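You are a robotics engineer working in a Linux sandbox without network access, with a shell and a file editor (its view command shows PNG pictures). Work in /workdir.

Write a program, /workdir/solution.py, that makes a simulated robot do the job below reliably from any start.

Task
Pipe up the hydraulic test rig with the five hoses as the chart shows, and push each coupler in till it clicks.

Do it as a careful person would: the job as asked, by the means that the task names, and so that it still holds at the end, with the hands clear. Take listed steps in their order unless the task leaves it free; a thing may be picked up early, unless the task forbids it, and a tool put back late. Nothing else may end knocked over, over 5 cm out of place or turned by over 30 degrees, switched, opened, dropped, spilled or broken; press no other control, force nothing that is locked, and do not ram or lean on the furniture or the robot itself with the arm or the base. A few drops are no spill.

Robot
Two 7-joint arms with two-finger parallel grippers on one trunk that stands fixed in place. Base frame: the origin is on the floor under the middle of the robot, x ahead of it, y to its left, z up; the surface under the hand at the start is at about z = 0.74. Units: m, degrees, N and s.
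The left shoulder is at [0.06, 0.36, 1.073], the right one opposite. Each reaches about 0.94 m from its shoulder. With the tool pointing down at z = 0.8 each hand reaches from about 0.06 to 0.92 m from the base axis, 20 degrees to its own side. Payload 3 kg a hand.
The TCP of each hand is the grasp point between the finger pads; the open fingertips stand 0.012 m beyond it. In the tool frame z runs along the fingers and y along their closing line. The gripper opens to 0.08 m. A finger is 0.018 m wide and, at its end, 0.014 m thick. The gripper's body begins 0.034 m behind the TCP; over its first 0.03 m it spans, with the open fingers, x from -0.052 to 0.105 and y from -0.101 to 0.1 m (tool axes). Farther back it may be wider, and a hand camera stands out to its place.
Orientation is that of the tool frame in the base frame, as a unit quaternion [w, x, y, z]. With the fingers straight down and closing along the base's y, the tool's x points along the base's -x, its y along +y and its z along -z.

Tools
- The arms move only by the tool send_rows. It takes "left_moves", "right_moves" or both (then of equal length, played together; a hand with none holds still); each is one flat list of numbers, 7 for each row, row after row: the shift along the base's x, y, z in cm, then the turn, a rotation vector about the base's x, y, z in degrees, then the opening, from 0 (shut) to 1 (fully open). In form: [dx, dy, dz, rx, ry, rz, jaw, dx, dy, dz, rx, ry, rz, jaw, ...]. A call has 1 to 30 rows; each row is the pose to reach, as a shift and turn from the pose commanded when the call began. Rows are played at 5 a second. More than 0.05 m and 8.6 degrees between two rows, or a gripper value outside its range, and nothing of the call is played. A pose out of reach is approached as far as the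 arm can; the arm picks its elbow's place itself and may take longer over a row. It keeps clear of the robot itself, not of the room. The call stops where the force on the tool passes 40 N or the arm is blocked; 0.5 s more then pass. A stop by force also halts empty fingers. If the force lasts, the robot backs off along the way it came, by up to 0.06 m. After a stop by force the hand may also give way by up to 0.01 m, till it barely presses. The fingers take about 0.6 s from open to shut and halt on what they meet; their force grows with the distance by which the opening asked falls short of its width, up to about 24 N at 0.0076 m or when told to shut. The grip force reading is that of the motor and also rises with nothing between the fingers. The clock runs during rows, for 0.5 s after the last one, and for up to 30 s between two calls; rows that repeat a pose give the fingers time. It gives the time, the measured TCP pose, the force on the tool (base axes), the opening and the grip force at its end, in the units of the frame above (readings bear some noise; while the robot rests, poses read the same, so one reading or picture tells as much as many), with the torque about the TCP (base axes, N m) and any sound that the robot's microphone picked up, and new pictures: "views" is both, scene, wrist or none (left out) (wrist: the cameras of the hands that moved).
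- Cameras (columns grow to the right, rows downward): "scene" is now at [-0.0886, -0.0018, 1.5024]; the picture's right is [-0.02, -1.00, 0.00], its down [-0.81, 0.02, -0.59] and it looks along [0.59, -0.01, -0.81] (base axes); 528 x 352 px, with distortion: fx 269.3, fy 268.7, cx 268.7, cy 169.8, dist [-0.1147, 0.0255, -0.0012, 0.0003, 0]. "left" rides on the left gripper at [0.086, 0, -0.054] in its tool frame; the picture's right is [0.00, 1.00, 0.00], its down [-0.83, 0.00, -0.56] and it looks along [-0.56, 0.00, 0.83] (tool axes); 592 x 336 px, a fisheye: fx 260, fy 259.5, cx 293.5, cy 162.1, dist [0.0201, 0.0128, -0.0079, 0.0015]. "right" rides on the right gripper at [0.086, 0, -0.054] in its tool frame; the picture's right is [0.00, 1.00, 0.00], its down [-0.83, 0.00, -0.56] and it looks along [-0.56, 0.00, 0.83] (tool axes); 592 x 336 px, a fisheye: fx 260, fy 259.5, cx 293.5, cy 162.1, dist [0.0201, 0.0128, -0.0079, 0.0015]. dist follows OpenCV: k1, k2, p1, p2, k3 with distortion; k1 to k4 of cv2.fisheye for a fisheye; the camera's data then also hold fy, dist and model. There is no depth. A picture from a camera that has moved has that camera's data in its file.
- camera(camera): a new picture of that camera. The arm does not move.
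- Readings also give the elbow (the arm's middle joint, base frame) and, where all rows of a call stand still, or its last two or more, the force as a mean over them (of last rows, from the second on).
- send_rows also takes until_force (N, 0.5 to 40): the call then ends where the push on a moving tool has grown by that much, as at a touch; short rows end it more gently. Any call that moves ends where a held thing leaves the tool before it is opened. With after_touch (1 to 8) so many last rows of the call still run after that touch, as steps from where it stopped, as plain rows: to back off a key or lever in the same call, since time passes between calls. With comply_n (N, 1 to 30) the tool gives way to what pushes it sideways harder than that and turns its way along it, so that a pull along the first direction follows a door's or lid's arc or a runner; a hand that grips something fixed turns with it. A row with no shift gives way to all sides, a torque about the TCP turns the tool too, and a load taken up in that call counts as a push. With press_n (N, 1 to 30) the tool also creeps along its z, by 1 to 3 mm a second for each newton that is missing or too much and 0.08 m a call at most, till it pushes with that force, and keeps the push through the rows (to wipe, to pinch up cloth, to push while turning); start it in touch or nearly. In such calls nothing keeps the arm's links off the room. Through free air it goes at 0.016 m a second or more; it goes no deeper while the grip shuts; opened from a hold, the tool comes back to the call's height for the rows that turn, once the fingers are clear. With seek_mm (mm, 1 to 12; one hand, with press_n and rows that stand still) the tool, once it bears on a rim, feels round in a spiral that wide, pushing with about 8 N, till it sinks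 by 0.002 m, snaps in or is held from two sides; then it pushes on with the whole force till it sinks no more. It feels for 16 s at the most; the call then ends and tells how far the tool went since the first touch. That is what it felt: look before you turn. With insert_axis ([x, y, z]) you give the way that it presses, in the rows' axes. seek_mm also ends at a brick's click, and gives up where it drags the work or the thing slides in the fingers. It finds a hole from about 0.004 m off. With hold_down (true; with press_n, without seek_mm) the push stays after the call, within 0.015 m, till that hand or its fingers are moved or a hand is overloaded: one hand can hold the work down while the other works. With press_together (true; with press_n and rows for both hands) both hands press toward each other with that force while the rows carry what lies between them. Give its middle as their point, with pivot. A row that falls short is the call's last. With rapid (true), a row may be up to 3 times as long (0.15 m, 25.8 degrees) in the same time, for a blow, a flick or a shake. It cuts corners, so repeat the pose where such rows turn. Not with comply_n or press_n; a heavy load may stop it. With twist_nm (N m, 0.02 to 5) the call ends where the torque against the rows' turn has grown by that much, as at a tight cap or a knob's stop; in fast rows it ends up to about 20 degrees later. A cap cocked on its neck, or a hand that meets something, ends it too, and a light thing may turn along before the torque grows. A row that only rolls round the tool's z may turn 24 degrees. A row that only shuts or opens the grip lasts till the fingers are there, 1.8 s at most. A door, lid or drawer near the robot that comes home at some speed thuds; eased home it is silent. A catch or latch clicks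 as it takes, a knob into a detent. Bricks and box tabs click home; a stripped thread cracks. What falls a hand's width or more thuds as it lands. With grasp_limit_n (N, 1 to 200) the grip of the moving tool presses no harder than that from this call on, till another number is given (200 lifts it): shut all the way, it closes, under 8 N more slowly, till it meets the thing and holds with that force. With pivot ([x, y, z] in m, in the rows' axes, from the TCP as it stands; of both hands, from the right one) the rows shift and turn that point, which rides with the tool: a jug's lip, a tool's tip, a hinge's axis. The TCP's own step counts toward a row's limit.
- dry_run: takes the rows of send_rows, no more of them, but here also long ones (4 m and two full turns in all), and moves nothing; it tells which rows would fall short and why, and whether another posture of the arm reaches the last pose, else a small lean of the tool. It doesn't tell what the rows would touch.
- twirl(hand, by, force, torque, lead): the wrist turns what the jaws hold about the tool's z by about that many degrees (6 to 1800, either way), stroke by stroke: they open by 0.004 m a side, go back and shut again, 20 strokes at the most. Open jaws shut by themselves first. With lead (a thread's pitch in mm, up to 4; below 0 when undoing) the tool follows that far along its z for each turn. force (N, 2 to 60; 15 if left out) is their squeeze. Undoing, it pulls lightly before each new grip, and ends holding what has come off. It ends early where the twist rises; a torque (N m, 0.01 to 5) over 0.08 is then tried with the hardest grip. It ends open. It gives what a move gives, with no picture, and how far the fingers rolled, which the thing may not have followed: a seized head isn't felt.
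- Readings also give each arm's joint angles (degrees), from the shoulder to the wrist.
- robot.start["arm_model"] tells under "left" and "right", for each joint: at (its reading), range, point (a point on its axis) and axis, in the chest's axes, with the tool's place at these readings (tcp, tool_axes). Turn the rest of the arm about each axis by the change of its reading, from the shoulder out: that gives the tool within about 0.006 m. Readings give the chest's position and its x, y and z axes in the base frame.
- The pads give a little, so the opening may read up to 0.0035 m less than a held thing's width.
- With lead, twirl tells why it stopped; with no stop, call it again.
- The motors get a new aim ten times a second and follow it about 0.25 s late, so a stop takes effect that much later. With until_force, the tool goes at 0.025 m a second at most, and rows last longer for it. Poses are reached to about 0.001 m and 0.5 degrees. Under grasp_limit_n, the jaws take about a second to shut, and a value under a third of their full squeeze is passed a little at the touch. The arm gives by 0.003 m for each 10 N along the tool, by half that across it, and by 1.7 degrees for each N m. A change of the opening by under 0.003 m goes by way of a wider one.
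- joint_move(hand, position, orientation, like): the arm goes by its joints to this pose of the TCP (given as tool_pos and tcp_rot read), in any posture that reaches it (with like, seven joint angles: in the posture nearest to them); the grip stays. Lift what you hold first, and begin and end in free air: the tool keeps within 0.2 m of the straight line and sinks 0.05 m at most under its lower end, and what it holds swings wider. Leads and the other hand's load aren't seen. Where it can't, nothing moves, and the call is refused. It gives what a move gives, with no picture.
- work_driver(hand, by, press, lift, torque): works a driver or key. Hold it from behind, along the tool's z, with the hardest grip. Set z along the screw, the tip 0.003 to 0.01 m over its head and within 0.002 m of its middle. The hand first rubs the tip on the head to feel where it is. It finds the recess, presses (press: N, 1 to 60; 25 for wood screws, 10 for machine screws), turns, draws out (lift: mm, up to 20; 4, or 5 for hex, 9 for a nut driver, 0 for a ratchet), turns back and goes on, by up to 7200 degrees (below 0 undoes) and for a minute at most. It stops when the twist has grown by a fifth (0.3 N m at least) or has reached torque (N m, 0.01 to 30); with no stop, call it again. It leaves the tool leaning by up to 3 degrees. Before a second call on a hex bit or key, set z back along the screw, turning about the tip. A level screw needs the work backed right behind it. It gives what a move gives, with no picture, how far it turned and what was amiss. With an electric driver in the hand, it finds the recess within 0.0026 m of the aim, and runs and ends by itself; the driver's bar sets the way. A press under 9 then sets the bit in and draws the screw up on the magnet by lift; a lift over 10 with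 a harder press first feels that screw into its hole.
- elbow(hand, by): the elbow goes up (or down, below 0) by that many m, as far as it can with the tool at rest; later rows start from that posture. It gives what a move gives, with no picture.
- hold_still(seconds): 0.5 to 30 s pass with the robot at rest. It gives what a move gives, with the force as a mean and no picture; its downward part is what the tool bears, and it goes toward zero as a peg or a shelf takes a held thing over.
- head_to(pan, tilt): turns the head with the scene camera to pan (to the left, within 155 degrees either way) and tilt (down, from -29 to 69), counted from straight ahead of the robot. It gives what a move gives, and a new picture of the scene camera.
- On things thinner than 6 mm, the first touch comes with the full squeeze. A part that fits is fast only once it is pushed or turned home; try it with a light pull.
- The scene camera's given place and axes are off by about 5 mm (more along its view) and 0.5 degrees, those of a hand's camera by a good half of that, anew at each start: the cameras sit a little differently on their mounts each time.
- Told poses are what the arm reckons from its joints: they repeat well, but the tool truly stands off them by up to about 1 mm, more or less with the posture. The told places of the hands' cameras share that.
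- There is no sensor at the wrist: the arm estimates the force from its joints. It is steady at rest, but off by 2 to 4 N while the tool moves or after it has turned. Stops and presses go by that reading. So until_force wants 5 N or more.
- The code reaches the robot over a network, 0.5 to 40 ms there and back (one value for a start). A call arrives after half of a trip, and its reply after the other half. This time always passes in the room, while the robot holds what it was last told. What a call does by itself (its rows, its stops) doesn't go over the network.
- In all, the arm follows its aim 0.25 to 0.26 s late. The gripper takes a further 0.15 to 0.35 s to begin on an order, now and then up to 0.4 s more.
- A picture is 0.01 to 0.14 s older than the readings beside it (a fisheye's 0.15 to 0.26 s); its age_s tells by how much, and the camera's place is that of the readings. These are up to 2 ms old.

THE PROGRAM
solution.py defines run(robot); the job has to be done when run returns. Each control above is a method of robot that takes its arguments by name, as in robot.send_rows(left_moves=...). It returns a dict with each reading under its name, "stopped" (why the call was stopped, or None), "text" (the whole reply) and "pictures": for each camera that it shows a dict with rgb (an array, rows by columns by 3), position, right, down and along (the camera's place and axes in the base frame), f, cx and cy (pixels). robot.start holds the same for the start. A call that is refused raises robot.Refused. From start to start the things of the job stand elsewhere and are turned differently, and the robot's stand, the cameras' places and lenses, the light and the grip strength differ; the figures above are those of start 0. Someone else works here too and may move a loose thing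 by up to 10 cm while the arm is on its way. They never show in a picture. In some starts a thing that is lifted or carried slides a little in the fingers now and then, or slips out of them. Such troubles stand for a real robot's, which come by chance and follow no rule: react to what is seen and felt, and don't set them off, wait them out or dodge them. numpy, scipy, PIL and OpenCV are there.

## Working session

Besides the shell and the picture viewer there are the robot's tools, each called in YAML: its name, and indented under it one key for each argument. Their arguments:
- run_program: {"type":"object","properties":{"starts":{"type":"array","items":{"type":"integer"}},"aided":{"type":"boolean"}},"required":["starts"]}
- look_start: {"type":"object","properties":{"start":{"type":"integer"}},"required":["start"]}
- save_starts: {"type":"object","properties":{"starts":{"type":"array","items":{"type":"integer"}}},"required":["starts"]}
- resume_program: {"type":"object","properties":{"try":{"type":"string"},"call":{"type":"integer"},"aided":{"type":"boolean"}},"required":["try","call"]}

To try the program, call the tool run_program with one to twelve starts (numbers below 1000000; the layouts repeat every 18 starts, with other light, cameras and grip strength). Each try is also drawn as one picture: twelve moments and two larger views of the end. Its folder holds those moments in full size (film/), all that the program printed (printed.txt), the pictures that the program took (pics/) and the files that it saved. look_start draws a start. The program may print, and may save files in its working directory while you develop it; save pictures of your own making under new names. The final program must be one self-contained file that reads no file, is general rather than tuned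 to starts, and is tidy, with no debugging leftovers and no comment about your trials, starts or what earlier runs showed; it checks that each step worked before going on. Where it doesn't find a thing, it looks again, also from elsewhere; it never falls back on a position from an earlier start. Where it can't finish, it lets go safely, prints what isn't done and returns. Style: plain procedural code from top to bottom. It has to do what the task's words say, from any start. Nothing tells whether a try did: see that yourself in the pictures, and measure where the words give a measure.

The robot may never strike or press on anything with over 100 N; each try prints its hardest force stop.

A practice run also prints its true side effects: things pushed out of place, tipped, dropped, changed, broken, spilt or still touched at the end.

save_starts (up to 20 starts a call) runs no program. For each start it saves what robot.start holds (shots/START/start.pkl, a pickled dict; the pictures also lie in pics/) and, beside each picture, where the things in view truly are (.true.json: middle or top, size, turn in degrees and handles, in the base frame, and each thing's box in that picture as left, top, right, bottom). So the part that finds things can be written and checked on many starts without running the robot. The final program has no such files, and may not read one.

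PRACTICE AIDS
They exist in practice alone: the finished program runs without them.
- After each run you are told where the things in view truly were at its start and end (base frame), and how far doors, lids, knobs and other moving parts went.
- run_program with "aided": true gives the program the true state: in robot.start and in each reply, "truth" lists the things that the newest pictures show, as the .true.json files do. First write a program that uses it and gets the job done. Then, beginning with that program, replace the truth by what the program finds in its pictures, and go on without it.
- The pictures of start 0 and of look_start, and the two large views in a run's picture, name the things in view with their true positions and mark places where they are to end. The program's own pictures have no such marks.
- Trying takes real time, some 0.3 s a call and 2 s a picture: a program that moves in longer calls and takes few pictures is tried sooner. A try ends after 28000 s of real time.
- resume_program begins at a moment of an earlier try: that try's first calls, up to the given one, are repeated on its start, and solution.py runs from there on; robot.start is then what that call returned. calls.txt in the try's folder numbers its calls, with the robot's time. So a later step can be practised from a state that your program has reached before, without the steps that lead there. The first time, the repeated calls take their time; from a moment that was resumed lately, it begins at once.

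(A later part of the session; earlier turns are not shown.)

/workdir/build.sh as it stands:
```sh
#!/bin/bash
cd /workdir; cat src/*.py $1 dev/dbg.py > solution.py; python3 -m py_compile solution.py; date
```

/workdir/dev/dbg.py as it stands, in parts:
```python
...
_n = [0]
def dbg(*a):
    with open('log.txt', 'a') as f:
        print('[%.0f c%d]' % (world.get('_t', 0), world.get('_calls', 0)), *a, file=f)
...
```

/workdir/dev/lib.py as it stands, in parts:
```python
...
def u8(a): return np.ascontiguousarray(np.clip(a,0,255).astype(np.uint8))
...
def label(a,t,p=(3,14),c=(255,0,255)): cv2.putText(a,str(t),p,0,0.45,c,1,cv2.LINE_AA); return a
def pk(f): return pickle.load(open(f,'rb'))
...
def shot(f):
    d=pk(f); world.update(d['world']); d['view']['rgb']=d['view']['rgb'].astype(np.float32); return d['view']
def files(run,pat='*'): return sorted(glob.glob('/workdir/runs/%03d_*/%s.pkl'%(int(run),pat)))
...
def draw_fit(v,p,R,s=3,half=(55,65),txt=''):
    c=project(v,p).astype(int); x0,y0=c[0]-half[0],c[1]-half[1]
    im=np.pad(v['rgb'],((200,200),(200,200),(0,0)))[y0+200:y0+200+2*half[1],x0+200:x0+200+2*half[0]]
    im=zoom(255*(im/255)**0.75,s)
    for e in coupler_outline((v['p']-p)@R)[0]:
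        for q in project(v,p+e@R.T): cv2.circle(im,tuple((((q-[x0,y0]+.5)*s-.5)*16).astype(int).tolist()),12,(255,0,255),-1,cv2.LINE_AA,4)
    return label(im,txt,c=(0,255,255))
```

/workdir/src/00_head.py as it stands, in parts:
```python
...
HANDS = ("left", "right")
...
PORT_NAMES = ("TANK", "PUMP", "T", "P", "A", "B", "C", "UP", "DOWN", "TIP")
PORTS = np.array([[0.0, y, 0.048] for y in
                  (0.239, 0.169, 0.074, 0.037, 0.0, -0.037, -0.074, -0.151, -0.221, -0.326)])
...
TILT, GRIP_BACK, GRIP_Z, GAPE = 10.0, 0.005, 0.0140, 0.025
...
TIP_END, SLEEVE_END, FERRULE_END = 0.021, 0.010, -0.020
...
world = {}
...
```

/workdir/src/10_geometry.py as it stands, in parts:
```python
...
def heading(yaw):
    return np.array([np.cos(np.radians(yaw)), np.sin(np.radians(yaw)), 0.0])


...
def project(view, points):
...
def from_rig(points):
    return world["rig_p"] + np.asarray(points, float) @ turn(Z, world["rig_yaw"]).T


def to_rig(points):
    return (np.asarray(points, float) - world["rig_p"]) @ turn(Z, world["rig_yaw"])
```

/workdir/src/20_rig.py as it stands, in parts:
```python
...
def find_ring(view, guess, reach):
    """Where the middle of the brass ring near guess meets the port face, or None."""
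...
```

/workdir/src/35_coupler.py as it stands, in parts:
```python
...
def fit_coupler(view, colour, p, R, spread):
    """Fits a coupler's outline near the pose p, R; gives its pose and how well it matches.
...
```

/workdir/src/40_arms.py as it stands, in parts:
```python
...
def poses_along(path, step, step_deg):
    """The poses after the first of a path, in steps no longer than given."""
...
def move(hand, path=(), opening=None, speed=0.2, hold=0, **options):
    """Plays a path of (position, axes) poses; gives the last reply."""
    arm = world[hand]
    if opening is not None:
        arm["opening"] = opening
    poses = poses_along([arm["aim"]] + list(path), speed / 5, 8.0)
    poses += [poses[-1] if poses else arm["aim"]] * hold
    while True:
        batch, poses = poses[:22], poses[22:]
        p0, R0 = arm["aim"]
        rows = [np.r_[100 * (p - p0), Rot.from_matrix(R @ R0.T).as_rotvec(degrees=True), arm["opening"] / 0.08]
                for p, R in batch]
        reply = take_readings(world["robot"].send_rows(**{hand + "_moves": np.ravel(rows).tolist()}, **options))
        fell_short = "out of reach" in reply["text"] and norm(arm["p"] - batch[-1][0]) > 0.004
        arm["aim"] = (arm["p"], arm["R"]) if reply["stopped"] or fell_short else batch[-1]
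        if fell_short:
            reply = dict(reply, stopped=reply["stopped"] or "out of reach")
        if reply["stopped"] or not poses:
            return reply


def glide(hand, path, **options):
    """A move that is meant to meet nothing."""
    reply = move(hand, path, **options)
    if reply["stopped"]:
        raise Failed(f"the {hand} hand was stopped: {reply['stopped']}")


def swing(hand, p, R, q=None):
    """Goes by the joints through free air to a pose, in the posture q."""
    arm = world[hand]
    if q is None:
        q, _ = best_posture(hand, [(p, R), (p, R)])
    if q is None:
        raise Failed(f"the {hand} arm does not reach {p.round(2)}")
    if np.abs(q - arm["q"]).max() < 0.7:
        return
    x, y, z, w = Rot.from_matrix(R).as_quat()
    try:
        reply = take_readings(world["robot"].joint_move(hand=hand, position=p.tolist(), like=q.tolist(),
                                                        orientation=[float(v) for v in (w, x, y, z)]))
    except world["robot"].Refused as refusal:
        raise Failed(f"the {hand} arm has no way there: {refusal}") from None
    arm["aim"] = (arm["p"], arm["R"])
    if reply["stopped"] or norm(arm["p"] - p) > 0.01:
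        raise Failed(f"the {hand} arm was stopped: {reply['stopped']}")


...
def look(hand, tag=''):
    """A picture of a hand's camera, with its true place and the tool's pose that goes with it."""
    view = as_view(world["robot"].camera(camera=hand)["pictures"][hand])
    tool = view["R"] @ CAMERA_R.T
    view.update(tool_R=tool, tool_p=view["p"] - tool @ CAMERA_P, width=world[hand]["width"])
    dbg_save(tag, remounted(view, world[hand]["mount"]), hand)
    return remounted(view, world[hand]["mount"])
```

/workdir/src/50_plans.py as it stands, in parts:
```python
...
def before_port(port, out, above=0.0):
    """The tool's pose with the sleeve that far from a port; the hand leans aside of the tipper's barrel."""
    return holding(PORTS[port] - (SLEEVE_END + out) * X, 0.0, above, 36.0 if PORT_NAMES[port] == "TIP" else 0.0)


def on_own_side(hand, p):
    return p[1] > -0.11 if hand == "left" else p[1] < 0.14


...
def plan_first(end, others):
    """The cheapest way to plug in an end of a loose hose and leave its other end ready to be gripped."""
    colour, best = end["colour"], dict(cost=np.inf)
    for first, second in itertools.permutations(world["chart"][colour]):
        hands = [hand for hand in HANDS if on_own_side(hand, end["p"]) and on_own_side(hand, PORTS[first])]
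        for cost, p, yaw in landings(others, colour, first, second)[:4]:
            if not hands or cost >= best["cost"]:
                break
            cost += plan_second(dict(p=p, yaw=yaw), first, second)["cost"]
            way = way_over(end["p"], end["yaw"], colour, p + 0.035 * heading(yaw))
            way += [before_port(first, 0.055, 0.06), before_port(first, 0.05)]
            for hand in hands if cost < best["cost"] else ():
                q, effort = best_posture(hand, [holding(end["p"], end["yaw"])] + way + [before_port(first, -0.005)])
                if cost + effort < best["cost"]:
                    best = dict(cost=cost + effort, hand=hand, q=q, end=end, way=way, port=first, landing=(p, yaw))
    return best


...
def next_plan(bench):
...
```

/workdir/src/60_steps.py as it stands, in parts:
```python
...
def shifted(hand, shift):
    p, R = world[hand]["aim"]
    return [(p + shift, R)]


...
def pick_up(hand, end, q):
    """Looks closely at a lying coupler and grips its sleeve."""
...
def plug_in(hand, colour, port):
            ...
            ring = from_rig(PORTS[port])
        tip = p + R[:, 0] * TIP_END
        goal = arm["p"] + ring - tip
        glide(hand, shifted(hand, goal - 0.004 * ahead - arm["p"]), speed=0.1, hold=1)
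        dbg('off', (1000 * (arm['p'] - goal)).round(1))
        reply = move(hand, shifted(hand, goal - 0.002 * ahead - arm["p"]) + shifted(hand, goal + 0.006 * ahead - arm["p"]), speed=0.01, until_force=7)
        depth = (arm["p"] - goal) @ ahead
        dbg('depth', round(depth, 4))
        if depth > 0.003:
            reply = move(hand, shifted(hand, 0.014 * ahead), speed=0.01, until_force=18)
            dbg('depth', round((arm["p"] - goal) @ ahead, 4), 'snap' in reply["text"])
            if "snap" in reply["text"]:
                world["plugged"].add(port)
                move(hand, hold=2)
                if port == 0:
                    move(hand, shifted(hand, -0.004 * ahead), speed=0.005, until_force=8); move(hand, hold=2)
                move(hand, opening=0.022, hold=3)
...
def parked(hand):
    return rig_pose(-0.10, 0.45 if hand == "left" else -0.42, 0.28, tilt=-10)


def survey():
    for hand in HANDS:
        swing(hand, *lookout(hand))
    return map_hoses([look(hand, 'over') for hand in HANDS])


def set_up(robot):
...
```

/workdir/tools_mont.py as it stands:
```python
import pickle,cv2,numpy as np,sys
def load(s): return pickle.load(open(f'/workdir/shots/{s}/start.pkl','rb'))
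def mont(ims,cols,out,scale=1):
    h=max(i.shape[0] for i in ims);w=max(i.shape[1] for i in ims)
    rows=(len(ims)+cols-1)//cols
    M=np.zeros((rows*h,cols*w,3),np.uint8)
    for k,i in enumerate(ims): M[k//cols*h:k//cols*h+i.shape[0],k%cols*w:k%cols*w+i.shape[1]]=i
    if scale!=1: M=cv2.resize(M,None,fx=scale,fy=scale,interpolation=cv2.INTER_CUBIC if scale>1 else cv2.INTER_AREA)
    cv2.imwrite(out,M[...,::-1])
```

View /workdir/tmp/a.png

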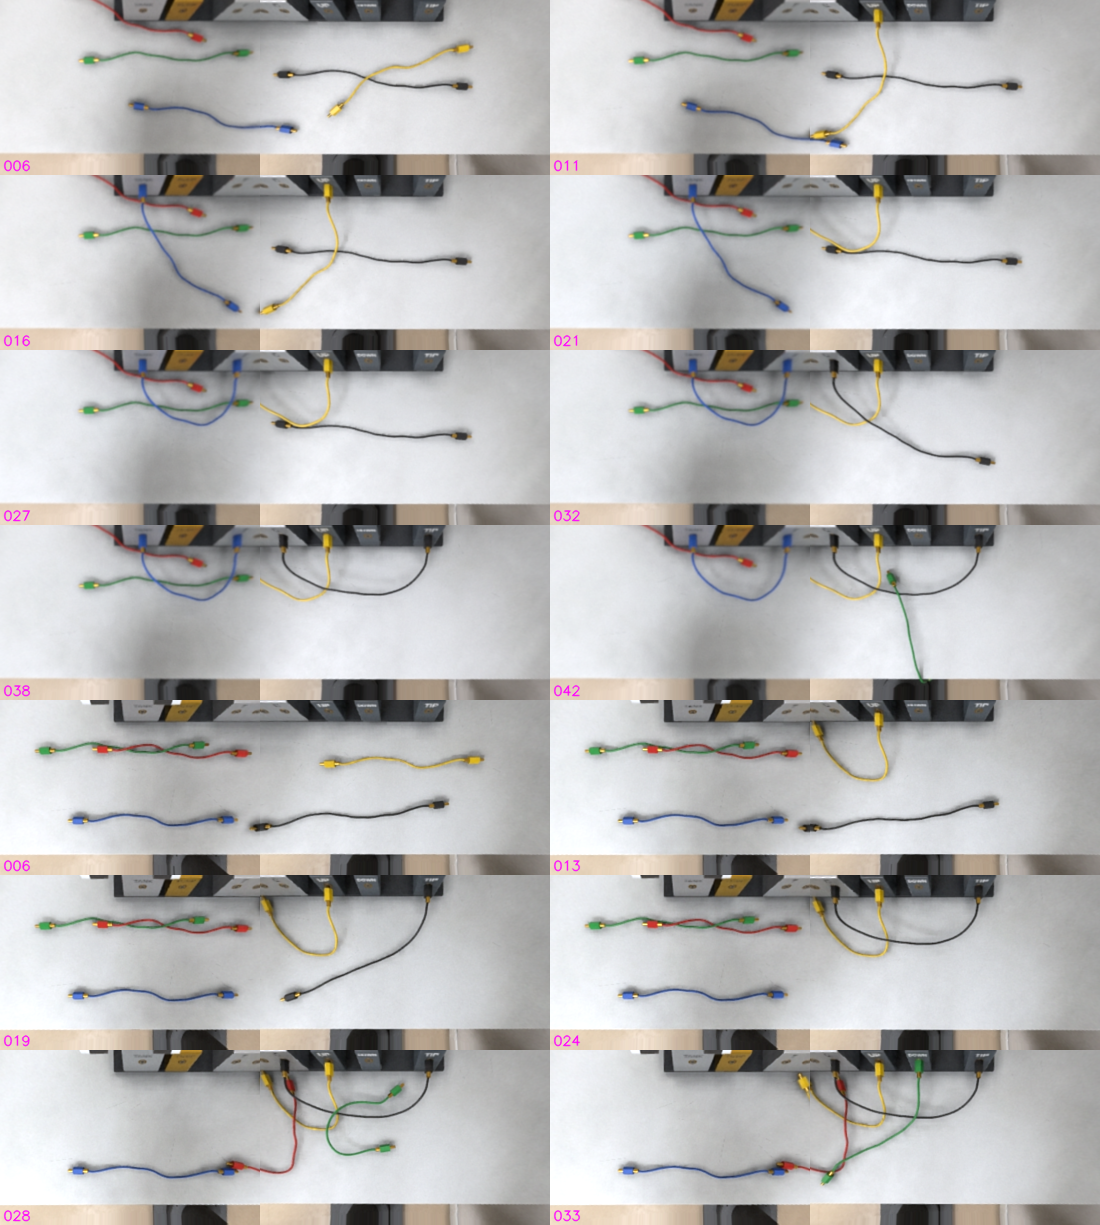

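```bash
cd /workdir && cat > tmp/x.py <<'E'
import sys; sys.path.insert(0,'/workdir'); exec(open('/workdir/dev/lib.py').read())
os.environ['V']='1'
ims=[]
for f in files(9,'*held*')[:12]:
    v=shot(f); h=pk(f)['hand']; hp,hR=world[h]['held']; col=f[:-4].split('_')[-1]
    print(f[18:-4],end=' ')
    p,R,m=fit_coupler(v,col,v['tool_p']+v['tool_R']@hp,v['tool_R']@hR,[3,2,2.5,12,6,2])
    ims.append(draw_fit(v,p,R,half=(44,48),txt=f[18:-4]))
mont(ims,4,'tmp/a.png')
E
python3 tmp/x.py
```

```text
start1/010_held_yellow fit yellow [-0.2 -0.1 -0.6  0.4  0.3  0.6] sharp 1.72 tone 0.59 0.99
start1/015_held_blue fit blue [-0.6 -0.  -0.7  4.8 -4.8  0.1] sharp 1.53 tone 0.66 0.48
start1/020_held_yellow fit yellow [-0.6  0.  -0.7  0.5  0.7  0.8] sharp 1.53 tone 0.61 0.99
start1/025_held_blue fit blue [-0.8  0.1 -1.2  7.1 -0.2  1. ] sharp 1.34 tone 0.61 0.56
start1/026_held_blue fit blue [ 0.4  0.2 -1.6  6.2 -1.3  1.4] sharp 1.33 tone 0.67 0.61
start1/031_held_black fit black [-0.7 -0.1 -1.1  3.9  0.7  1.2] sharp 1.71 tone 0.93 0.60
start1/036_held_black fit black [-2.1 -0.1 -0.3  7.4 -1.  -0.2] sharp 1.54 tone 0.98 0.55
start1/037_held_black fit black [-1.5 -0.2 -0.7  7.6 -2.4  0.2] sharp 1.52 tone 0.98 0.57
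start11/014_held_red fit red [-0.3  0.1 -0.8  0.3 -2.  -0.2] sharp 1.43 tone 0.63 0.60
start11/019_held_blue fit blue [-0.2  0.3 -1.2  1.9 -0.3 -1.3] sharp 1.55 tone 0.61 0.49
start11/024_held_blue fit blue [-0.9  0.1 -1.2  4.9  0.4  0.4] sharp 1.48 tone 0.57 0.53
start11/025_held_blue fit blue [-1.3 -0.  -1.1  5.2  0.2  0.7] sharp 1.53 tone 0.56 0.56
```

View /workdir/tmp/a.png

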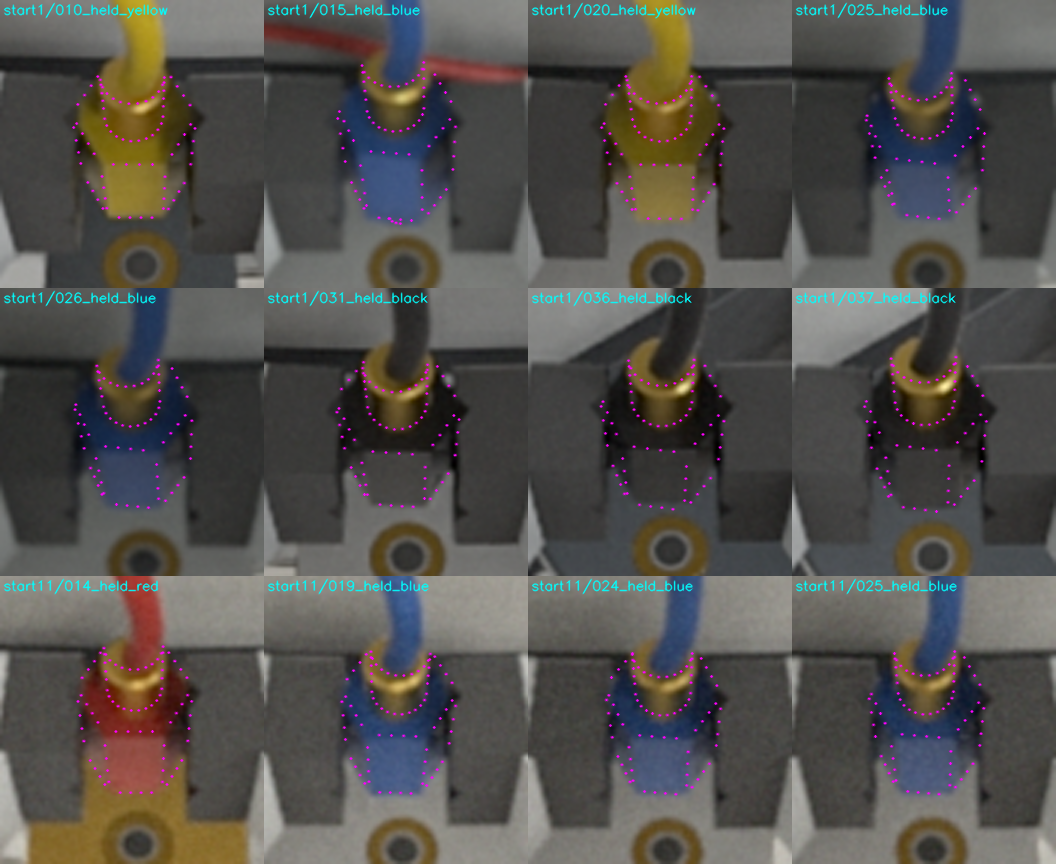

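```bash
cd /workdir && python3 - <<'E'
s=open('src/00_head.py').read()
s=s.replace('[0.0, y, 0.048]','[0.0, y, 0.049]')
open('src/00_head.py','w').write(s)
s=open('src/40_arms.py').read()
s=s.replace('poses[:22], poses[22:]','poses[:size], poses[size:]').replace('''        batch, poses = poses''','''        size = 30
        batch, poses = poses''')
s=s.replace('''def swing(''','''def ease(hand, pose, seconds):
    """Moves to a pose with a soft start and stop, so that a hanging hose does not swing."""
    fine = poses_along([world[hand]["aim"], pose], 0.0005, 0.2)
    share = np.linspace(0, 1, round(5 * seconds) + 1)[1:]
    share -= np.sin(2 * np.pi * share) / (2 * np.pi)
    glide(hand, [fine[round(part * (len(fine) - 1))] for part in share], speed=0.24)


def swing(''')
open('src/40_arms.py','w').write(s)
E
cat > dev/e7.py <<'E'

def truth_ends(colour):
    r = world['robot'].camera(camera='scene')
    return [(1000 * to_rig(o['centre'])).round().astype(int).tolist() for o in r['truth'] if o['name'] == colour + ' hose coupler']

def probe(hand, colour, port):
    arm, ahead, side = world[hand], heading(world["rig_yaw"]), heading(world["rig_yaw"] + 90)
    glide(hand, [before_port(port, 0.05)], hold=2)
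    view = look(hand, 'probe_' + colour)
    p, R, match = fit_coupler(view, colour, view["tool_p"] + view["tool_R"] @ arm["held"][0], view["tool_R"] @ arm["held"][1], [1, 2, 1.5, 10, 2, 1])
    ring = find_ring(view, from_rig(PORTS[port]), 0.006)
    goal = arm["p"] + ring - (p + R[:, 0] * TIP_END)
    res = []
    for axis in (Z, side):
        for sign in (1, -1):
            for off in (0.0006, 0.0012, 0.0018, 0.0024):
                g = goal + sign * off * axis
                glide(hand, shifted(hand, g - 0.004 * ahead - arm["p"]), speed=0.1, hold=1)
                e0 = arm['p'] - view['tool_p']
                move(hand, shifted(hand, 0.007 * ahead), speed=0.005, until_force=5)
                depth = (arm["p"] - goal) @ ahead
                res.append((e0.tolist(), (arm['p'] - view['tool_p']).tolist()))
                dbg('probe', (1000 * (e0 + view['tool_p'] - goal))[1:].round(1), 'end', (1000 * (arm['p'] - goal)).round(1))
                glide(hand, shifted(hand, -(depth + 0.004) * ahead), speed=0.05)
                if depth < 0.0008: break
    dbg('PROBED', _n[0], port, res)

def run(robot):
    set_up(robot)
    for _ in range(4):
        plan = next_plan(survey())
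        if plan["cost"] == np.inf:
            break
        hand, end = plan["hand"], plan["end"]
        dbg('PLAN', hand, end['colour'], PORT_NAMES[plan['port']], plan['q'].round(), plan.get('landing'))
        idle = HANDS[hand == "left"]
        try:
            swing(idle, *parked(idle))
            pick_up(hand, end, plan["q"])
            way = plan['way']
            if 'landing' in plan:
                glide(hand, way[:1], speed=0.1)
                ease(hand, way[1], 6)
                dbg('hang', (1000 * to_rig(world[hand]['p'])).round())
                for k in range(6):
                    dbg('hang', truth_ends(end['colour']))
                    move(hand, hold=1)
                ease(hand, way[2], 1.6)
                dbg('hang down', truth_ends(end['colour']))
                ease(hand, way[3], 5)
                dbg('hang laid', truth_ends(end['colour']))
            else:
                glide(hand, way, speed=0.15)
            probe(hand, end["colour"], plan["port"])
            plug_in(hand, end["colour"], plan["port"])
        except Failed as failure:
            dbg('FAILED', failure)
            move(hand, opening=GAPE, hold=3)
            move(hand, shifted(hand, 0.12 * Z))
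    print(sorted(world["plugged"]))
E
python3 - <<'E'
s=open('/workdir/src/50_plans.py').read()
s=s.replace('''            for hand in hands if cost < best["cost"] else ():
''','''            for hand in [hand for hand in hands if cost < best["cost"] and on_own_side(hand, p)]:
''')
open('/workdir/src/50_plans.py','w').write(s)
s=open('/workdir/src/60_steps.py').read()
s=s.replace('if depth > 0.003:','if depth > 0.0012:')
open('/workdir/src/60_steps.py','w').write(s)
E
./build.sh dev/e7.py; grep -A9 'depth 0.0103 True' runs/009_start11/log.txt | cut -c1-250
```

```text
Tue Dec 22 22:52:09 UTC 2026
[112 c76] depth 0.0103 True
[113 c77]    . send_ l [-15.9, 239.3, 55.2] F [1.8, -1.1, -1.0] w 0.0135 36.0 q 2 30 -1 126 0 14 2 
[115 c78]    . send_ l [-16.0, 239.3, 55.1] F [0.1, 0.2, 0.3] w 0.0135 36.2 q 2 30 -1 126 0 13 2 STOP stopped in row 5 (left hand): the force on the tool changed by as much as was asked; the commanded pose now lies on the row's line, as far along as 
[116 c79]    . send_ l [-16.0, 239.3, 55.1] F [0.0, 0.3, 0.2] w 0.0135 36.6 q 2 30 -1 126 0 13 2 
[118 c80]    . send_ l [-16.0, 239.4, 55.1] F [0.1, 0.5, -0.1] w 0.0225 0.0 q 2 30 -1 126 0 13 2 
[119 c81]    . send_ l [-25.7, 238.9, 85.2] F [1.0, 0.7, -0.5] w 0.0225 0.1 q 2 25 -1 129 0 16 2 
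[120 c82]    . send_ l [-55.3, 239.3, 204.6] F [-0.5, -0.1, 2.0] w 0.0225 0.0 q 3 6 -1 135 0 29 3 
[122 c83]    . joint l [-79.7, 260.2, 259.8] F [1.3, 0.7, 1.3] w 0.0225 0.1 q 1 12 -2 111 0 79 0 
[124 c84]    . joint r [-79.9, -261.4, 259.6] F [1.4, 0.2, 1.4] w 0.025 0.0 q 16 18 3 102 6 81 17 
[124 c85] pic 20 over left
```

run_program:
  starts: [1,8,11,14]
  aided: true

```text
start 1: the program ran to its end; ended at 303 s after 248 calls; force stops 1, the hardest at 40 N; side effects: none; picture: runs/010_start1/film.png
truly, at the start (base frame, m): blue hose middle [0.415, 0.152, 0.744]; blue hose coupler middle [0.438, 0.3, 0.746], turned 44.0 degrees; blue hose coupler middle [0.393, 0.004, 0.746], turned 49.0 degrees; red hose middle [0.616, 0.316, 0.747]; red hose coupler middle [0.675, 0.444, 0.746], turned 5.0 degrees; red hose coupler middle [0.577, 0.182, 0.746], turned 119.0 degrees; yellow hose middle [0.509, -0.212, 0.745]; yellow hose coupler middle [0.431, -0.093, 0.746], turned 18.0 degrees; yellow hose coupler middle [0.556, -0.349, 0.746], turned 169.0 degrees; green hose middle [0.538, 0.246, 0.744]; green hose coupler middle [0.53, 0.4, 0.746], turned 51.0 degrees; green hose coupler middle [0.546, 0.091, 0.746], turned 89.0 degrees; black hose middle [0.493, -0.168, 0.744]; black hose coupler middle [0.503, 0.011, 0.746], turned 67.0 degrees; black hose coupler middle [0.48, -0.348, 0.746], turned 82.0 degrees
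truly, at the end (base frame, m): blue hose middle [0.41, 0.154, 0.744]; blue hose coupler middle [0.438, 0.301, 0.746], turned 90.0 degrees; blue hose coupler middle [0.366, 0.01, 0.746], turned 47.0 degrees; red hose middle [0.616, 0.316, 0.747]; red hose coupler middle [0.675, 0.444, 0.746], turned 5.0 degrees; red hose coupler middle [0.577, 0.182, 0.746], turned 119.0 degrees; yellow hose middle [0.541, -0.018, 0.757]; yellow hose coupler middle [0.6, -0.095, 0.789], turned 86.0 degrees; yellow hose coupler middle [0.587, 0.106, 0.746], turned 139.0 degrees; green hose middle [0.538, 0.246, 0.744]; green hose coupler middle [0.53, 0.4, 0.746], turned 51.0 degrees; green hose coupler middle [0.546, 0.091, 0.746], turned 89.0 degrees; black hose middle [0.534, -0.145, 0.772]; black hose coupler middle [0.601, -0.27, 0.79], turned 89.0 degrees; black hose coupler middle [0.601, -0.018, 0.789], turned 94.0 degrees
[6, 7, 9]

start 8: the program ran to its end; ended at 296 s after 235 calls; force stops 1, the hardest at 40 N; side effects: none; picture: runs/010_start8/film.png
truly, at the start (base frame, m): blue hose middle [0.362, 0.321, 0.744]; blue hose coupler middle [0.361, 0.471, 0.746], turned 53.0 degrees; blue hose coupler middle [0.363, 0.172, 0.746], turned 58.0 degrees; red hose middle [0.501, 0.283, 0.744]; red hose coupler middle [0.504, 0.423, 0.746], turned -41.0 degrees; red hose coupler middle [0.496, 0.143, 0.746], turned 45.0 degrees; yellow hose middle [0.479, -0.176, 0.744]; yellow hose coupler middle [0.475, -0.031, 0.746], turned 62.0 degrees; yellow hose coupler middle [0.483, -0.321, 0.746], turned 53.0 degrees; green hose middle [0.507, 0.383, 0.744]; green hose coupler middle [0.502, 0.538, 0.746], turned 65.0 degrees; green hose coupler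 middle [0.513, 0.229, 0.747], turned -84.0 degrees; black hose middle [0.37, -0.072, 0.744]; black hose coupler middle [0.347, 0.107, 0.746], turned 69.0 degrees; black hose coupler middle [0.393, -0.251, 0.746], turned 103.0 degrees; hose chart middle [0.821, -0.03, 0.873], turned -86.0 degrees
truly, at the end (base frame, m): blue hose middle [0.362, 0.321, 0.744]; blue hose coupler middle [0.361, 0.471, 0.746], turned 54.0 degrees; blue hose coupler middle [0.363, 0.172, 0.746], turned 58.0 degrees; red hose middle [0.501, 0.283, 0.744]; red hose coupler middle [0.504, 0.423, 0.746], turned -41.0 degrees; red hose coupler middle [0.496, 0.143, 0.746], turned 45.0 degrees; yellow hose middle [0.483, 0.024, 0.776]; yellow hose coupler middle [0.551, 0.106, 0.79], turned 53.0 degrees; yellow hose coupler middle [0.551, -0.045, 0.79], turned 165.0 degrees; green hose middle [0.507, 0.383, 0.744]; green hose coupler middle [0.502, 0.538, 0.746], turned 65.0 degrees; green hose coupler middle [0.513, 0.229, 0.747], turned -84.0 degrees; black hose middle [0.418, -0.123, 0.755]; black hose coupler middle [0.551, -0.219, 0.79], turned 77.0 degrees; black hose coupler middle [0.313, 0.021, 0.746], turned -128.0 degrees; hose chart middle [0.821, -0.03, 0.873], turned -86.0 degrees
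[4, 7, 9]

start 11: the program ran to its end; ended at 366 s after 288 calls; force stops 0; side effects: none; picture: runs/010_start11/film.png
truly, at the start (base frame, m): blue hose middle [0.573, 0.388, 0.744]; blue hose coupler middle [0.549, 0.536, 0.746], turned 82.0 degrees; blue hose coupler middle [0.597, 0.24, 0.746], turned 115.0 degrees; red hose middle [0.494, 0.227, 0.744]; red hose coupler middle [0.569, 0.346, 0.751], turned 12.0 degrees; red hose coupler middle [0.432, 0.102, 0.746], turned 101.0 degrees; yellow hose middle [0.603, -0.142, 0.744]; yellow hose coupler middle [0.567, -0.002, 0.746], turned 75.0 degrees; yellow hose coupler middle [0.639, -0.283, 0.746], turned 66.0 degrees; green hose middle [0.527, 0.275, 0.745]; green hose coupler middle [0.544, 0.43, 0.746], turned 150.0 degrees; green hose coupler middle [0.507, 0.121, 0.746], turned -29.0 degrees; black hose middle [0.573, -0.063, 0.744]; black hose coupler middle [0.602, 0.115, 0.746], turned 56.0 degrees; black hose coupler middle [0.542, -0.24, 0.746], turned 86.0 degrees
truly, at the end (base frame, m): blue hose middle [0.572, 0.388, 0.744]; blue hose coupler middle [0.549, 0.536, 0.746], turned 62.0 degrees; blue hose coupler middle [0.597, 0.24, 0.746], turned 102.0 degrees; red hose middle [0.583, 0.201, 0.774]; red hose coupler middle [0.651, 0.275, 0.79], turned 67.0 degrees; red hose coupler middle [0.651, 0.143, 0.79], turned -172.0 degrees; yellow hose middle [0.597, -0.137, 0.744]; yellow hose coupler middle [0.554, 0.002, 0.746], turned 100.0 degrees; yellow hose coupler middle [0.637, -0.276, 0.746], turned 98.0 degrees; green hose middle [0.509, 0.278, 0.744]; green hose coupler middle [0.542, 0.429, 0.746], turned 26.0 degrees; green hose coupler middle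 [0.506, 0.126, 0.746], turned 100.0 degrees; black hose middle [0.585, -0.096, 0.774]; black hose coupler middle [0.651, 0.032, 0.79], turned -89.0 degrees; black hose coupler middle [0.651, -0.22, 0.79], turned -91.0 degrees; hose chart middle [0.955, 0.014, 0.873], turned -90.0 degrees
[1, 3, 6, 9]

start 14: the program ran to its end; ended at 244 s after 212 calls; force stops 3, the hardest at 50 N; side effects: none; picture: runs/010_start14/film.png
truly, at the start (base frame, m): blue hose middle [0.428, 0.192, 0.744]; blue hose coupler middle [0.406, 0.341, 0.746], turned 118.0 degrees; blue hose coupler middle [0.434, 0.042, 0.746], turned 108.0 degrees; red hose middle [0.548, 0.157, 0.744]; red hose coupler middle [0.586, 0.29, 0.746], turned 10.0 degrees; red hose coupler middle [0.526, 0.017, 0.746], turned 92.0 degrees; yellow hose middle [0.465, -0.254, 0.744]; yellow hose coupler middle [0.471, -0.109, 0.746], turned 38.0 degrees; yellow hose coupler middle [0.46, -0.399, 0.746], turned 26.0 degrees; green hose middle [0.404, -0.003, 0.744]; green hose coupler middle [0.36, 0.144, 0.746], turned 95.0 degrees; green hose coupler middle [0.424, -0.157, 0.746], turned 81.0 degrees; black hose middle [0.485, -0.425, 0.744]; black hose coupler middle [0.448, -0.249, 0.746], turned 95.0 degrees; black hose coupler middle [0.513, -0.603, 0.746], turned 106.0 degrees; box of drip pads middle [0.918, 0.283, 0.781], turned -91.0 degrees
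truly, at the end (base frame, m): blue hose middle [0.421, 0.125, 0.746]; blue hose coupler middle [0.536, 0.195, 0.749], turned -101.0 degrees; blue hose coupler middle [0.361, -0.006, 0.746], turned 179.0 degrees; red hose middle [0.543, 0.158, 0.744]; red hose coupler middle [0.586, 0.289, 0.746], turned 12.0 degrees; red hose coupler middle [0.526, 0.017, 0.746], turned 93.0 degrees; yellow hose middle [0.467, -0.254, 0.744]; yellow hose coupler middle [0.471, -0.109, 0.746], turned 85.0 degrees; yellow hose coupler middle [0.46, -0.399, 0.746], turned 24.0 degrees; green hose middle [0.432, -0.202, 0.747]; green hose coupler middle [0.413, -0.049, 0.746], turned -4.0 degrees; green hose coupler middle [0.504, -0.329, 0.748], turned -117.0 degrees; black hose middle [0.486, -0.424, 0.744]; black hose coupler middle [0.463, -0.245, 0.747], turned -106.0 degrees; black hose coupler middle [0.512, -0.603, 0.746], turned 110.0 degrees; box of drip pads middle [0.918, 0.283, 0.781], turned -91.0 degrees
[]
```

```bash
cd /workdir; for s in 1 8 11 14; do echo == $s; grep -E 'PLAN|FAILED|\] hang' runs/010_start$s/log.txt | python3 -c "
import sys,re
for l in sys.stdin:
    l=l.strip().split('] ',1)[1]
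    if l.startswith('hang [['):
        a=eval(l[5:]); print(min(a,key=lambda p:p[2]),end='')
    elif l.startswith('hang down') or l.startswith('hang laid'):
        a=eval(l[10:]); print(l[5:9],min(a,key=lambda p:p[2]) if a else '',end='')
    else: print('\n'+re.sub(r' +',' ',l)[:230],end=' ')
" | sed 's/, /,/g'; done
```

```text
== 1

PLAN right yellow UP [ 25. 26. 9. 141. 22. 16. -121.] (array([-0.15 ,0.05929741,0.0065 ]),100.76940334479511) 
hang [-97. 94. 344.] [-185,164,92][-175,135,83][-169,120,80][-165,111,78][-162,103,77][-160,99,77]down [-160,93,37]laid [-183,51,7]
PLAN right yellow A [ 27. 39. 21. 121. -13. 17. -53.] None 
FAILED no snap 
PLAN right black C [ 70. 44. -51. 143. 65. 26. 56.] (array([-0.15 ,-0.35794542,0.0065 ]),-98.01861415340193) 
hang [ -96. -393. 414.] [-227,-474,108][-219,-455,101][-199,-435,93][-187,-423,89][-179,-415,87][-172,-408,86]down [-162,-397,45]laid [-180,-355,6]
PLAN right black TIP [ 83. 41. -52. 149. 67. 27. 72.] None == 8

PLAN right yellow UP [ 56. 32. -36. 145. 39. 15. 75.] (array([-0.15 ,0.01723793,0.0065 ]),103.37423869728923) 
FAILED the right arm was stopped: stopped (right hand): the force on the tool passed its limit at 40 N (the readings are from after the stop); the commanded pose is now the measured one 
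PLAN right yellow UP [ 56. 32. -36. 146. 40. 14. 71.] (array([-0.15 ,0.01723793,0.0065 ]),103.37423869728923) 
hang [-98. 51. 344.] [-182,46,87][-173,47,85][-169,48,85][-166,48,84][-166,48,84][-166,48,84]down [-165,49,43]laid [-171,24,6]
PLAN right yellow A [ 40. 39. 14. 121. -8. 14. -38.] None 
PLAN right black TIP [ 35. 36. 18. 130. -21. 9. -23.] (array([-0.175 ,-0.05031902,0.0065 ]),103.26688378582968) 
hang [-123. -16. 414.] [-173,97,102][-186,-24,80][-196,-97,92][-169,107,107][-196,-130,103][-192,-89,90]down [-188,-35,42]laid [-192,-45,6]== 11

PLAN right black TIP [ 67. 44. -44. 129. 44. 31. 88.] (array([-0.175 ,-0.05031902,0.0065 ]),103.26688378582968) 
hang [-124. -17. 413.] [-313,-38,121][-51,17,106][-247,-43,94][-181,3,81][-111,-19,85][-96,-1,89]down [-164,-12,42]laid [-188,-44,5]
PLAN left red P [ 31. 26. 4. 142. 38. 13. -115.] (array([-0.175 ,0.22461663,0.0065 ]),109.10870289022425) 
hang [-127. 258. 334.] [-178,254,82][-183,256,83][-186,257,83][-186,257,83][-186,257,83][-186,257,83]down [-190,258,43]laid [-218,205,5]
PLAN left red PUMP [ 78. 43. -53. 144. 61. 33. 95.] None 
PLAN right black C [ 18. 40. 23. 120. -15. 19. -59.] None == 14

PLAN right green DOWN [ 98. 44. -52. 141. 61. 31. 81.] (array([-0.15 ,0.01057072,0.0065 ]),99.80018994511255) 
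hang [-96. 45. 363.] [-154,107,91][-148,3,86][-161,89,88][-160,67,85][-160,56,84][-159,50,83]down [-160,43,43]laid [-198,-26,6]
FAILED no snap 
PLAN left blue TANK [ 25. 29. 14. 139. 15. 7. -73.] (array([-0.175 ,0.02876204,0.0065 ]),-107.18022145202733) 
hang [-126. -4. 353.] [-145,-52,87][-163,23,84][-228,40,95][-215,-37,89][-142,-14,83][-227,26,92]down [-179,-34,44]laid [-239,54,8]
FAILED the left hand was stopped: stopped in row 2 (left hand): the force on the tool passed its limit at 40 N (the readings are from after the stop); the commanded pose is now the measured one 
PLAN left blue TANK [ 36. 26. 16. 145. 23. 6. -90.] (array([-0.175 ,0.02876204,0.0065 ]),-107.18022145202733) 
hang [-125. -5. 354.] [-166,-39,87][-200,39,92][-194,20,88][-191,10,87][-190,3,86][-188,-2,86]down [-188,-7,46]laid [-46,197,7]
FAILED the left hand was stopped: stopped in row 2 (left hand): the force on the tool passed its limit at 50 N (the readings are from after the stop); the commanded pose is now the measured one 
PLAN left blue TANK [ 21. 27. -11. 148. -11. -4. 35.] (array([-0.22 ,0.05809947,0.0065 ]),-121.30248732373036) 
hang [-178. 28. 354.] [-253,11,91][-245,11,90][-241,10,90][-239,10,89][-239,10,89][-239,10,89]down [-237,9,49]laid [-219,53,6]
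FAILED no snap 
```

```bash
cd /workdir && cat > dev/lg.sh <<'E'
#!/bin/bash
# compact log filter
sed -E 's/STOP stopped( in row [0-9]+)? \((left|right) hand\): the force on the tool changed by as much as was asked.{0,70}/TOUCH/; s/\(the readings.*//; s/, /,/g; s/ +/ /g; s/ \. send_//' | cut -c1-${1:-170}
E
chmod +x dev/lg.sh; grep -B3 -A2 'FAILED' runs/010_start8/log.txt | dev/lg.sh; echo; grep -B7 'FAILED the left' runs/010_start14/log.txt | dev/lg.sh; echo;  grep -E 'fit|probe |depth|touch|PLAN' runs/010_start14/log.txt | dev/lg.sh 90| head -24
```

```text
[21 c20] PLAN right yellow UP [ 56. 32. -36. 145. 39. 15. 75.] (array([-0.15 , 0.01723793, 0.0065 ]),103.37423869728923)
[25 c21] . joint l [-99.5,449.2,279.9] F [0.8,-0.7,-0.3] w 0.0251 0.0 q -22 -9 -2 135 -5 63 -22 
[28 c22] . joint r [-85.6,-363.1,121.8] F [-2.2,-1.0,-0.6] w 0.0248 0.0 q 72 13 -56 144 12 41 71 STOP stopped (right hand): the force on the tool passed its limit at 40 N
[28 c22] FAILED the right arm was stopped: stopped (right hand): the force on the tool passed its limit at 40 N 
[29 c23] r [-85.7,-362.7,121.8] F [-3.3,-0.2,-0.5] w 0.0248 0.3 q 72 13 -56 144 12 41 71 
[31 c24] r [-85.7,-361.7,241.6] F [-2.9,-0.9,0.0] w 0.0248 0.1 q 73 -14 -57 139 -16 61 92 

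[127 c108] pic 18 probe_blue left
[127 c108] fit blue [ 0.3 -0. -1.1 1.3 -0.6 0.4] sharp 1.59 tone 0.73 0.45
[128 c109] l [-39.1,241.2,50.6] F [-27.4,-1.2,4.2] w 0.0134 41.6 q 15 24 1 139 -23 9 39 
[129 c110] l [-38.2,241.6,51.0] F [-3.3,-1.2,-1.4] w 0.0134 42.0 q 15 24 1 139 -23 9 39 TOUCH
[129 c110] probe [-0.8 -1.7] end [-13.2 -0.4 -1.3]
[130 c111] l [-37.9,242.1,51.1] F [-24.5,-0.1,1.3] w 0.0134 42.1 q 15 24 1 139 -23 9 39 
[131 c112] l [-33.6,242.1,50.5] F [-3.0,0.1,3.0] w 0.0134 41.6 q 15 24 1 138 -23 9 39 STOP stopped in row 2 (left hand): the force on the tool passed its limit at 40 N 
[131 c112] FAILED the left hand was stopped: stopped in row 2 (left hand): the force on the tool passed its limit at 40 N 
--
[173 c147] pic 23 probe_blue left
[173 c147] fit blue [ 0.5 0.1 -0.6 0.2 -0.7 0.5] sharp 1.55 tone 0.68 0.47
[174 c148] l [-40.8,241.1,50.4] F [-25.1,-4.0,0.9] w 0.0134 42.0 q 16 24 0 140 -23 8 38 
[175 c149] l [-40.5,241.5,50.3] F [-1.0,0.5,2.2] w 0.0134 42.4 q 16 24 0 140 -22 8 38 TOUCH
[175 c149] probe [-1.1 -1.5] end [-13.2 -0.7 -1.6]
[176 c150] l [-40.0,241.4,50.3] F [-25.2,2.3,6.5] w 0.0134 42.0 q 16 24 1 140 -22 8 38 
[177 c151] l [-33.8,241.2,50.5] F [-0.9,-0.3,2.0] w 0.0134 41.7 q 15 24 1 139 -22 9 37 STOP stopped in row 2 (left hand): the force on the tool passed its limit at 50 N 
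[177 c151] FAILED the left hand was stopped: stopped in row 2 (left hand): the force on the tool passed its limit at 50 N 

[21 c20] PLAN right green DOWN [ 98. 44. -52. 141. 61. 31. 81.] (array([-0.15 , 0.01057072
[30 c24] fit green [ 1.6 0.9 -0.2 0.1 1.8 -0.2] sharp 1.64 tone 0.83 0.77
[34 c26] touch 0.0139
[58 c49] fit green [-0.2 -0.1 -0.3 0. -1.4 0.2] sharp 1.45 tone 0.53 0.75
[61 c51] probe [-1. -1.2] end [-6.8 -0.2 0.5]
[64 c54] probe [ 0.3 -0. ] end [-6.4 0.4 -0.6]
[67 c57] probe [ 0.4 -0.2] end [-6.3 0.3 -0.4]
[70 c60] probe [ 0.3 -0.3] end [-6.3 0.2 -0.3]
[72 c63] fit green [ 0.2 0.3 0.2 -22.4 0.8 0. ] sharp 1.06 tone 0.42 0.00
[74 c65] depth -0.0058
[75 c67] fit green [ 0.4 0.3 0.3 -19.8 -0.3 -0.4] sharp 0.97 tone 0.35 0.00
[78 c69] depth -0.0058
[79 c71] fit green [ 0.2 0.2 -0.2 -23.4 2.2 0.1] sharp 1.00 tone 0.43 0.00
[82 c73] depth -0.0059
[90 c79] PLAN left blue TANK [ 25. 29. 14. 139. 15. 7. -73.] (array([-0.175 , 0.02876204, 
[99 c83] fit blue [-3.1 0.4 -0.1 -0.1 1.3 1. ] sharp 1.69 tone 0.88 0.66
[102 c85] touch 0.0135
[127 c108] fit blue [ 0.3 -0. -1.1 1.3 -0.6 0.4] sharp 1.59 tone 0.73 0.45
[129 c110] probe [-0.8 -1.7] end [-13.2 -0.4 -1.3]
[137 c118] PLAN left blue TANK [ 36. 26. 16. 145. 23. 6. -90.] (array([-0.175 , 0.02876204
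[145 c122] fit blue [-4.1 0.1 -0.2 2. 1.4 -0.2] sharp 1.77 tone 0.84 0.68
[148 c124] touch 0.0133
[173 c147] fit blue [ 0.5 0.1 -0.6 0.2 -0.7 0.5] sharp 1.55 tone 0.68 0.47
[175 c149] probe [-1.1 -1.5] end [-13.2 -0.7 -1.6]
```

```bash
cd /workdir && for s in 1 8 11; do grep -E 'probe \[|PLAN' runs/010_start$s/log.txt | python3 -c "
import sys,re
for l in sys.stdin:
    l=l.strip().split('] ',1)[1]
    if l.startswith('PLAN'): print('\n'+l.split('[')[0][5:],end=': ')
    else:
        a=[float(x) for x in re.findall(r'-?[\d.]+',l)]; print('(%.1f,%.1f)%.1f'%tuple(a[:3]),end=' ')
"; done
```

```text
right yellow UP : (-0.2,1.1)-1.9 (-0.1,-1.2)-2.7 (0.1,0.3)-0.2 (0.2,0.9)0.5 
right yellow A : (0.3,0.7)2.1 (0.3,0.7)2.0 (0.5,1.4)1.8 (0.5,2.2)2.0 (-0.5,-2.0)-0.3 (-0.2,0.1)0.4 (-0.7,-0.7)2.1 (-0.9,-0.2)-0.2 
right black C : (-0.2,1.1)0.1 (0.3,-0.3)-0.2 (0.2,-0.1)1.1 (1.1,-0.2)0.6 (-0.1,-0.1)1.8 (-0.9,-0.3)2.2 (-2.1,-0.1)0.3 
right black TIP : (0.1,-0.1)0.2 (0.1,-0.6)0.2 (0.9,0.3)2.4 (1.2,0.1)2.4 (1.6,-0.3)2.5 (1.8,-0.3)2.1 (-0.6,0.3)3.0 (-0.8,-0.1)2.2 (-1.5,-0.1)2.2 (-2.6,-0.2)-0.5 
right yellow UP : 
right yellow UP : (-0.0,0.4)2.6 (-0.0,1.4)1.5 (0.5,1.1)2.1 (0.2,2.8)1.9 (-0.2,-0.6)-1.3 (0.8,0.1)-0.4 (-1.5,0.4)1.7 (-1.4,-0.1)-0.4 
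right yellow A : (0.1,0.8)2.3 (0.6,0.7)1.7 (0.1,0.9)1.8 (0.2,2.0)1.9 (-0.0,-0.9)0.3 (0.4,0.3)0.9 (0.4,-0.3)1.1 (2.1,-0.4)0.4 (-0.3,0.3)2.2 (-1.3,-0.7)0.9 (-2.0,-0.4)0.9 (-1.9,0.2)0.5 
right black TIP : (-0.0,0.7)0.8 (0.2,1.0)0.7 (0.2,-0.8)1.3 (0.1,-1.4)2.8 (-0.2,-2.1)2.0 (-0.5,-2.9)0.3 (0.8,-0.8)2.1 (1.5,0.0)1.4 (1.2,0.7)2.6 (2.3,-0.3)0.8 (-0.2,-0.5)1.0 (-0.4,-0.3)1.0 (-1.4,0.2)2.5 (-1.8,0.3)0.8 
right black TIP : (-0.5,1.2)1.4 (-0.4,1.1)1.5 (-0.3,1.6)-0.8 (-0.3,-1.1)-0.6 (0.8,-0.5)1.2 (0.8,0.4)1.2 (1.0,-0.6)-0.6 (-0.7,-0.3)1.9 (-1.2,0.6)1.8 (-1.8,-0.1)-0.8 
left red P : (0.2,1.0)1.4 (0.9,1.5)2.1 (-0.5,1.2)1.9 (-0.1,2.5)2.1 (-0.2,-0.7)-0.9 (1.3,-0.2)-0.9 (-1.0,-0.1)-0.9 
left red PUMP : (0.6,1.0)2.6 (-0.5,1.9)2.2 (0.4,1.7)2.0 (0.6,1.5)2.0 (-0.3,-1.1)0.0 (0.8,-0.2)2.3 (0.9,-0.5)2.3 (1.7,-0.3)1.9 (2.2,0.8)1.8 (-0.3,0.5)2.0 (-1.7,0.7)2.2 (-1.3,0.0)0.9 (-2.6,-0.1)0.2 
right black C : (-0.2,0.5)2.8 (0.4,1.1)2.0 (-0.6,1.9)2.9 (0.4,2.3)2.7 (-0.4,-0.4)1.2 (-0.3,-1.4)0.9 (-0.3,-1.7)0.9 (-0.4,-2.8)1.0 (0.3,-1.5)0.9 (1.8,0.3)0.9 (1.7,-0.1)0.9 (2.4,-0.1)0.9 (-0.4,0.4)2.1 (-1.6,-0.2)2.8 (-2.3,-0.3)1.2 (-2.4,0.9)2.3 
```

```bash
cd /workdir && for r in 010_start14 010_start1 010_start11; do grep -E 'mount|ports \[|ring|c0\]' runs/$r/log.txt | sed 's/np.float64//g' | dev/lg.sh 420; done;  grep -E 'mount|ports \[' runs/008_start14/printed.txt | dev/lg.sh 100;  grep -A4 'c49] fit' runs/010_start14/log.txt | dev/lg.sh
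cat > tmp/x.py <<'E'
import sys; sys.path.insert(0,'/workdir'); exec(open('/workdir/dev/lib.py').read())
ims=[]
for f in sorted(glob.glob('runs/010_start14/*probe*'))[:2]+sorted(glob.glob('runs/010_start14/*held*'))[:1]+sorted(glob.glob('runs/010_start14/*ports*'))[:1]:
    v=shot(f); im=u8(v['rgb'])
    for q in project(v,from_rig(PORTS)): cv2.circle(im,tuple(q.round().astype(int).tolist()),2,(255,0,255),-1)
    ims.append(label(im,f))
mont(ims,2,'tmp/a.png')
E
python3 tmp/x.py
```

```text
[0 c0] [ 0.577 -0.047 0.74 ] 0.15000000000000002 0.8119287943227959
[0 c0] mount [ 0.67 -2.01 0.48 0.71 0.58 -0.44] 64
[0 c0] mount [-0.79 -0.28 6.03 4.37 -3.45 2.6 ] 61
[72 c63] ring [-0. 4. -4.2]
[75 c67] ring [ 0. 3.5 -4.6]
[79 c71] ring [ 0. 4.3 -3.8]
[231 c200] ring None
[235 c204] ring None
[239 c208] ring None
[0 c0] [0.6174 0.0584 0.74 ] 0.050000000000000044 0.8126632706942428
[0 c0] mount [ 2.69 -0.87 3.66 -3.8 6.06 -1.51] 64
[0 c0] mount [ 0.78 0.1 5.92 1.34 -1.99 -2.3 ] 64
[18 c16] ports [0.6097 0.0559 0.74 0.2021] [((0.239),0.1,-0.1),((0.169),0.0,0.2),((0.074),-0.1,0.2),((0.169),-0.3,0.4),((0.074),-0.5,0.5),((0.037),-0.6,0.5),((0.0),-0.8,0.7),((-0.037),-0.7,0.7),((-0.074),-0.5,0.7),((-0.074),-0.2,-0.0),((-0.151),-0.2,0.1),((-0.221),0.1,0.1),((-0.326),0.8,0.2),((0.074),0.2,-0.9),((0.037),0.3,-0.9),((0.0),0.3,-1.0),((-0.037),0.3,-1.0),((-0.074),0.4,-0.9),((-0.151),0.5,-0.6),((-0.221),0.
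[73 c64] ring [0. 0.2 0.4]
[79 c69] ring [0. 0.1 0.6]
[142 c118] ring [-0. -0.2 0.6]
[146 c122] ring [ 0. -0.2 0.6]
[151 c126] ring [ 0. -0.5 0.8]
[222 c186] ring [0. 0.1 0.6]
[293 c241] ring [-0. 0.5 0.7]
[0 c0] [0.6582 0.1064 0.74 ] -0.6 0.778166227772939
[0 c0] mount [ 0.99 0.86 -0.8 0.17 -0.77 2.02] 64
[0 c0] mount [ 1.81 -1.53 -4.44 2.02 -0.95 -2.64] 64
[20 c16] ports [0.6596 0.1056 0.7406 0.4243] [((0.239),0.8,-0.3),((0.169),0.0,0.2),((0.074),-0.5,0.4),((0.169),1.1,0.1),((0.074),0.6,0.6),((0.037),0.4,0.8),((0.0),0.2,0.9),((-0.037),0.2,1.0),((-0.074),0.2,1.1),((-0.151),0.8,1.3),((-0.151),-0.6,-0.8),((-0.221),-0.6,-0.4),((-0.326),0.1,0.2),((0.074),0.1,-2.5),((0.037),-0.0,-2.4),((0.0),-0.2,-2.2),((-0.037),-0.4,-2.0),((-0.074),-0.6,-1.8),((-0.151),-0.5,-0.9),((-0.221),
[96 c81] ring [0. 0.2 0.2]
[174 c144] ring [ 0. 0.3 -0.9]
[258 c208] ring [ 0. -0. -0.6]
[355 c281] ring [0. 0.4 0.9]
[0 c0] mount [ 0.67 -2.01 0.48 0.71 0.58 -0.44] 64
[0 c0] mount [-0.79 -0.28 6.03 4.37 -3.45 2.6 ] 61
[8 c8] ports [ 0.5599 -0.0447 0.7406 0.1496] [(np.float64(0.24),0.9,-0.0),(np.float64(0.17),1.0,0.3)
[16 c15] ports [ 0.56 -0.0434 0.7417 -0.0538] [(np.float64(-0.151),-0.1,0.6),(np.float64(-0.221),0.1
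[58 c49] fit green [-0.2 -0.1 -0.3 0. -1.4 0.2] sharp 1.45 tone 0.53 0.75
[60 c50] r [-38.3,-218.1,51.0] F [-26.2,-4.6,-4.0] w 0.0134 41.9 q 136 -35 -133 136 -73 25 64 
[61 c51] r [-33.0,-217.3,52.7] F [-1.4,-0.7,0.9] w 0.0117 41.9 q 136 -35 -133 136 -73 25 64 TOUCH
[61 c51] probe [-1. -1.2] end [-6.8 -0.2 0.5]
[62 c52] r [-32.9,-217.0,52.5] F [-11.0,-2.7,2.5] w 0.0117 42.5 q 136 -35 -134 136 -74 25 65 
```

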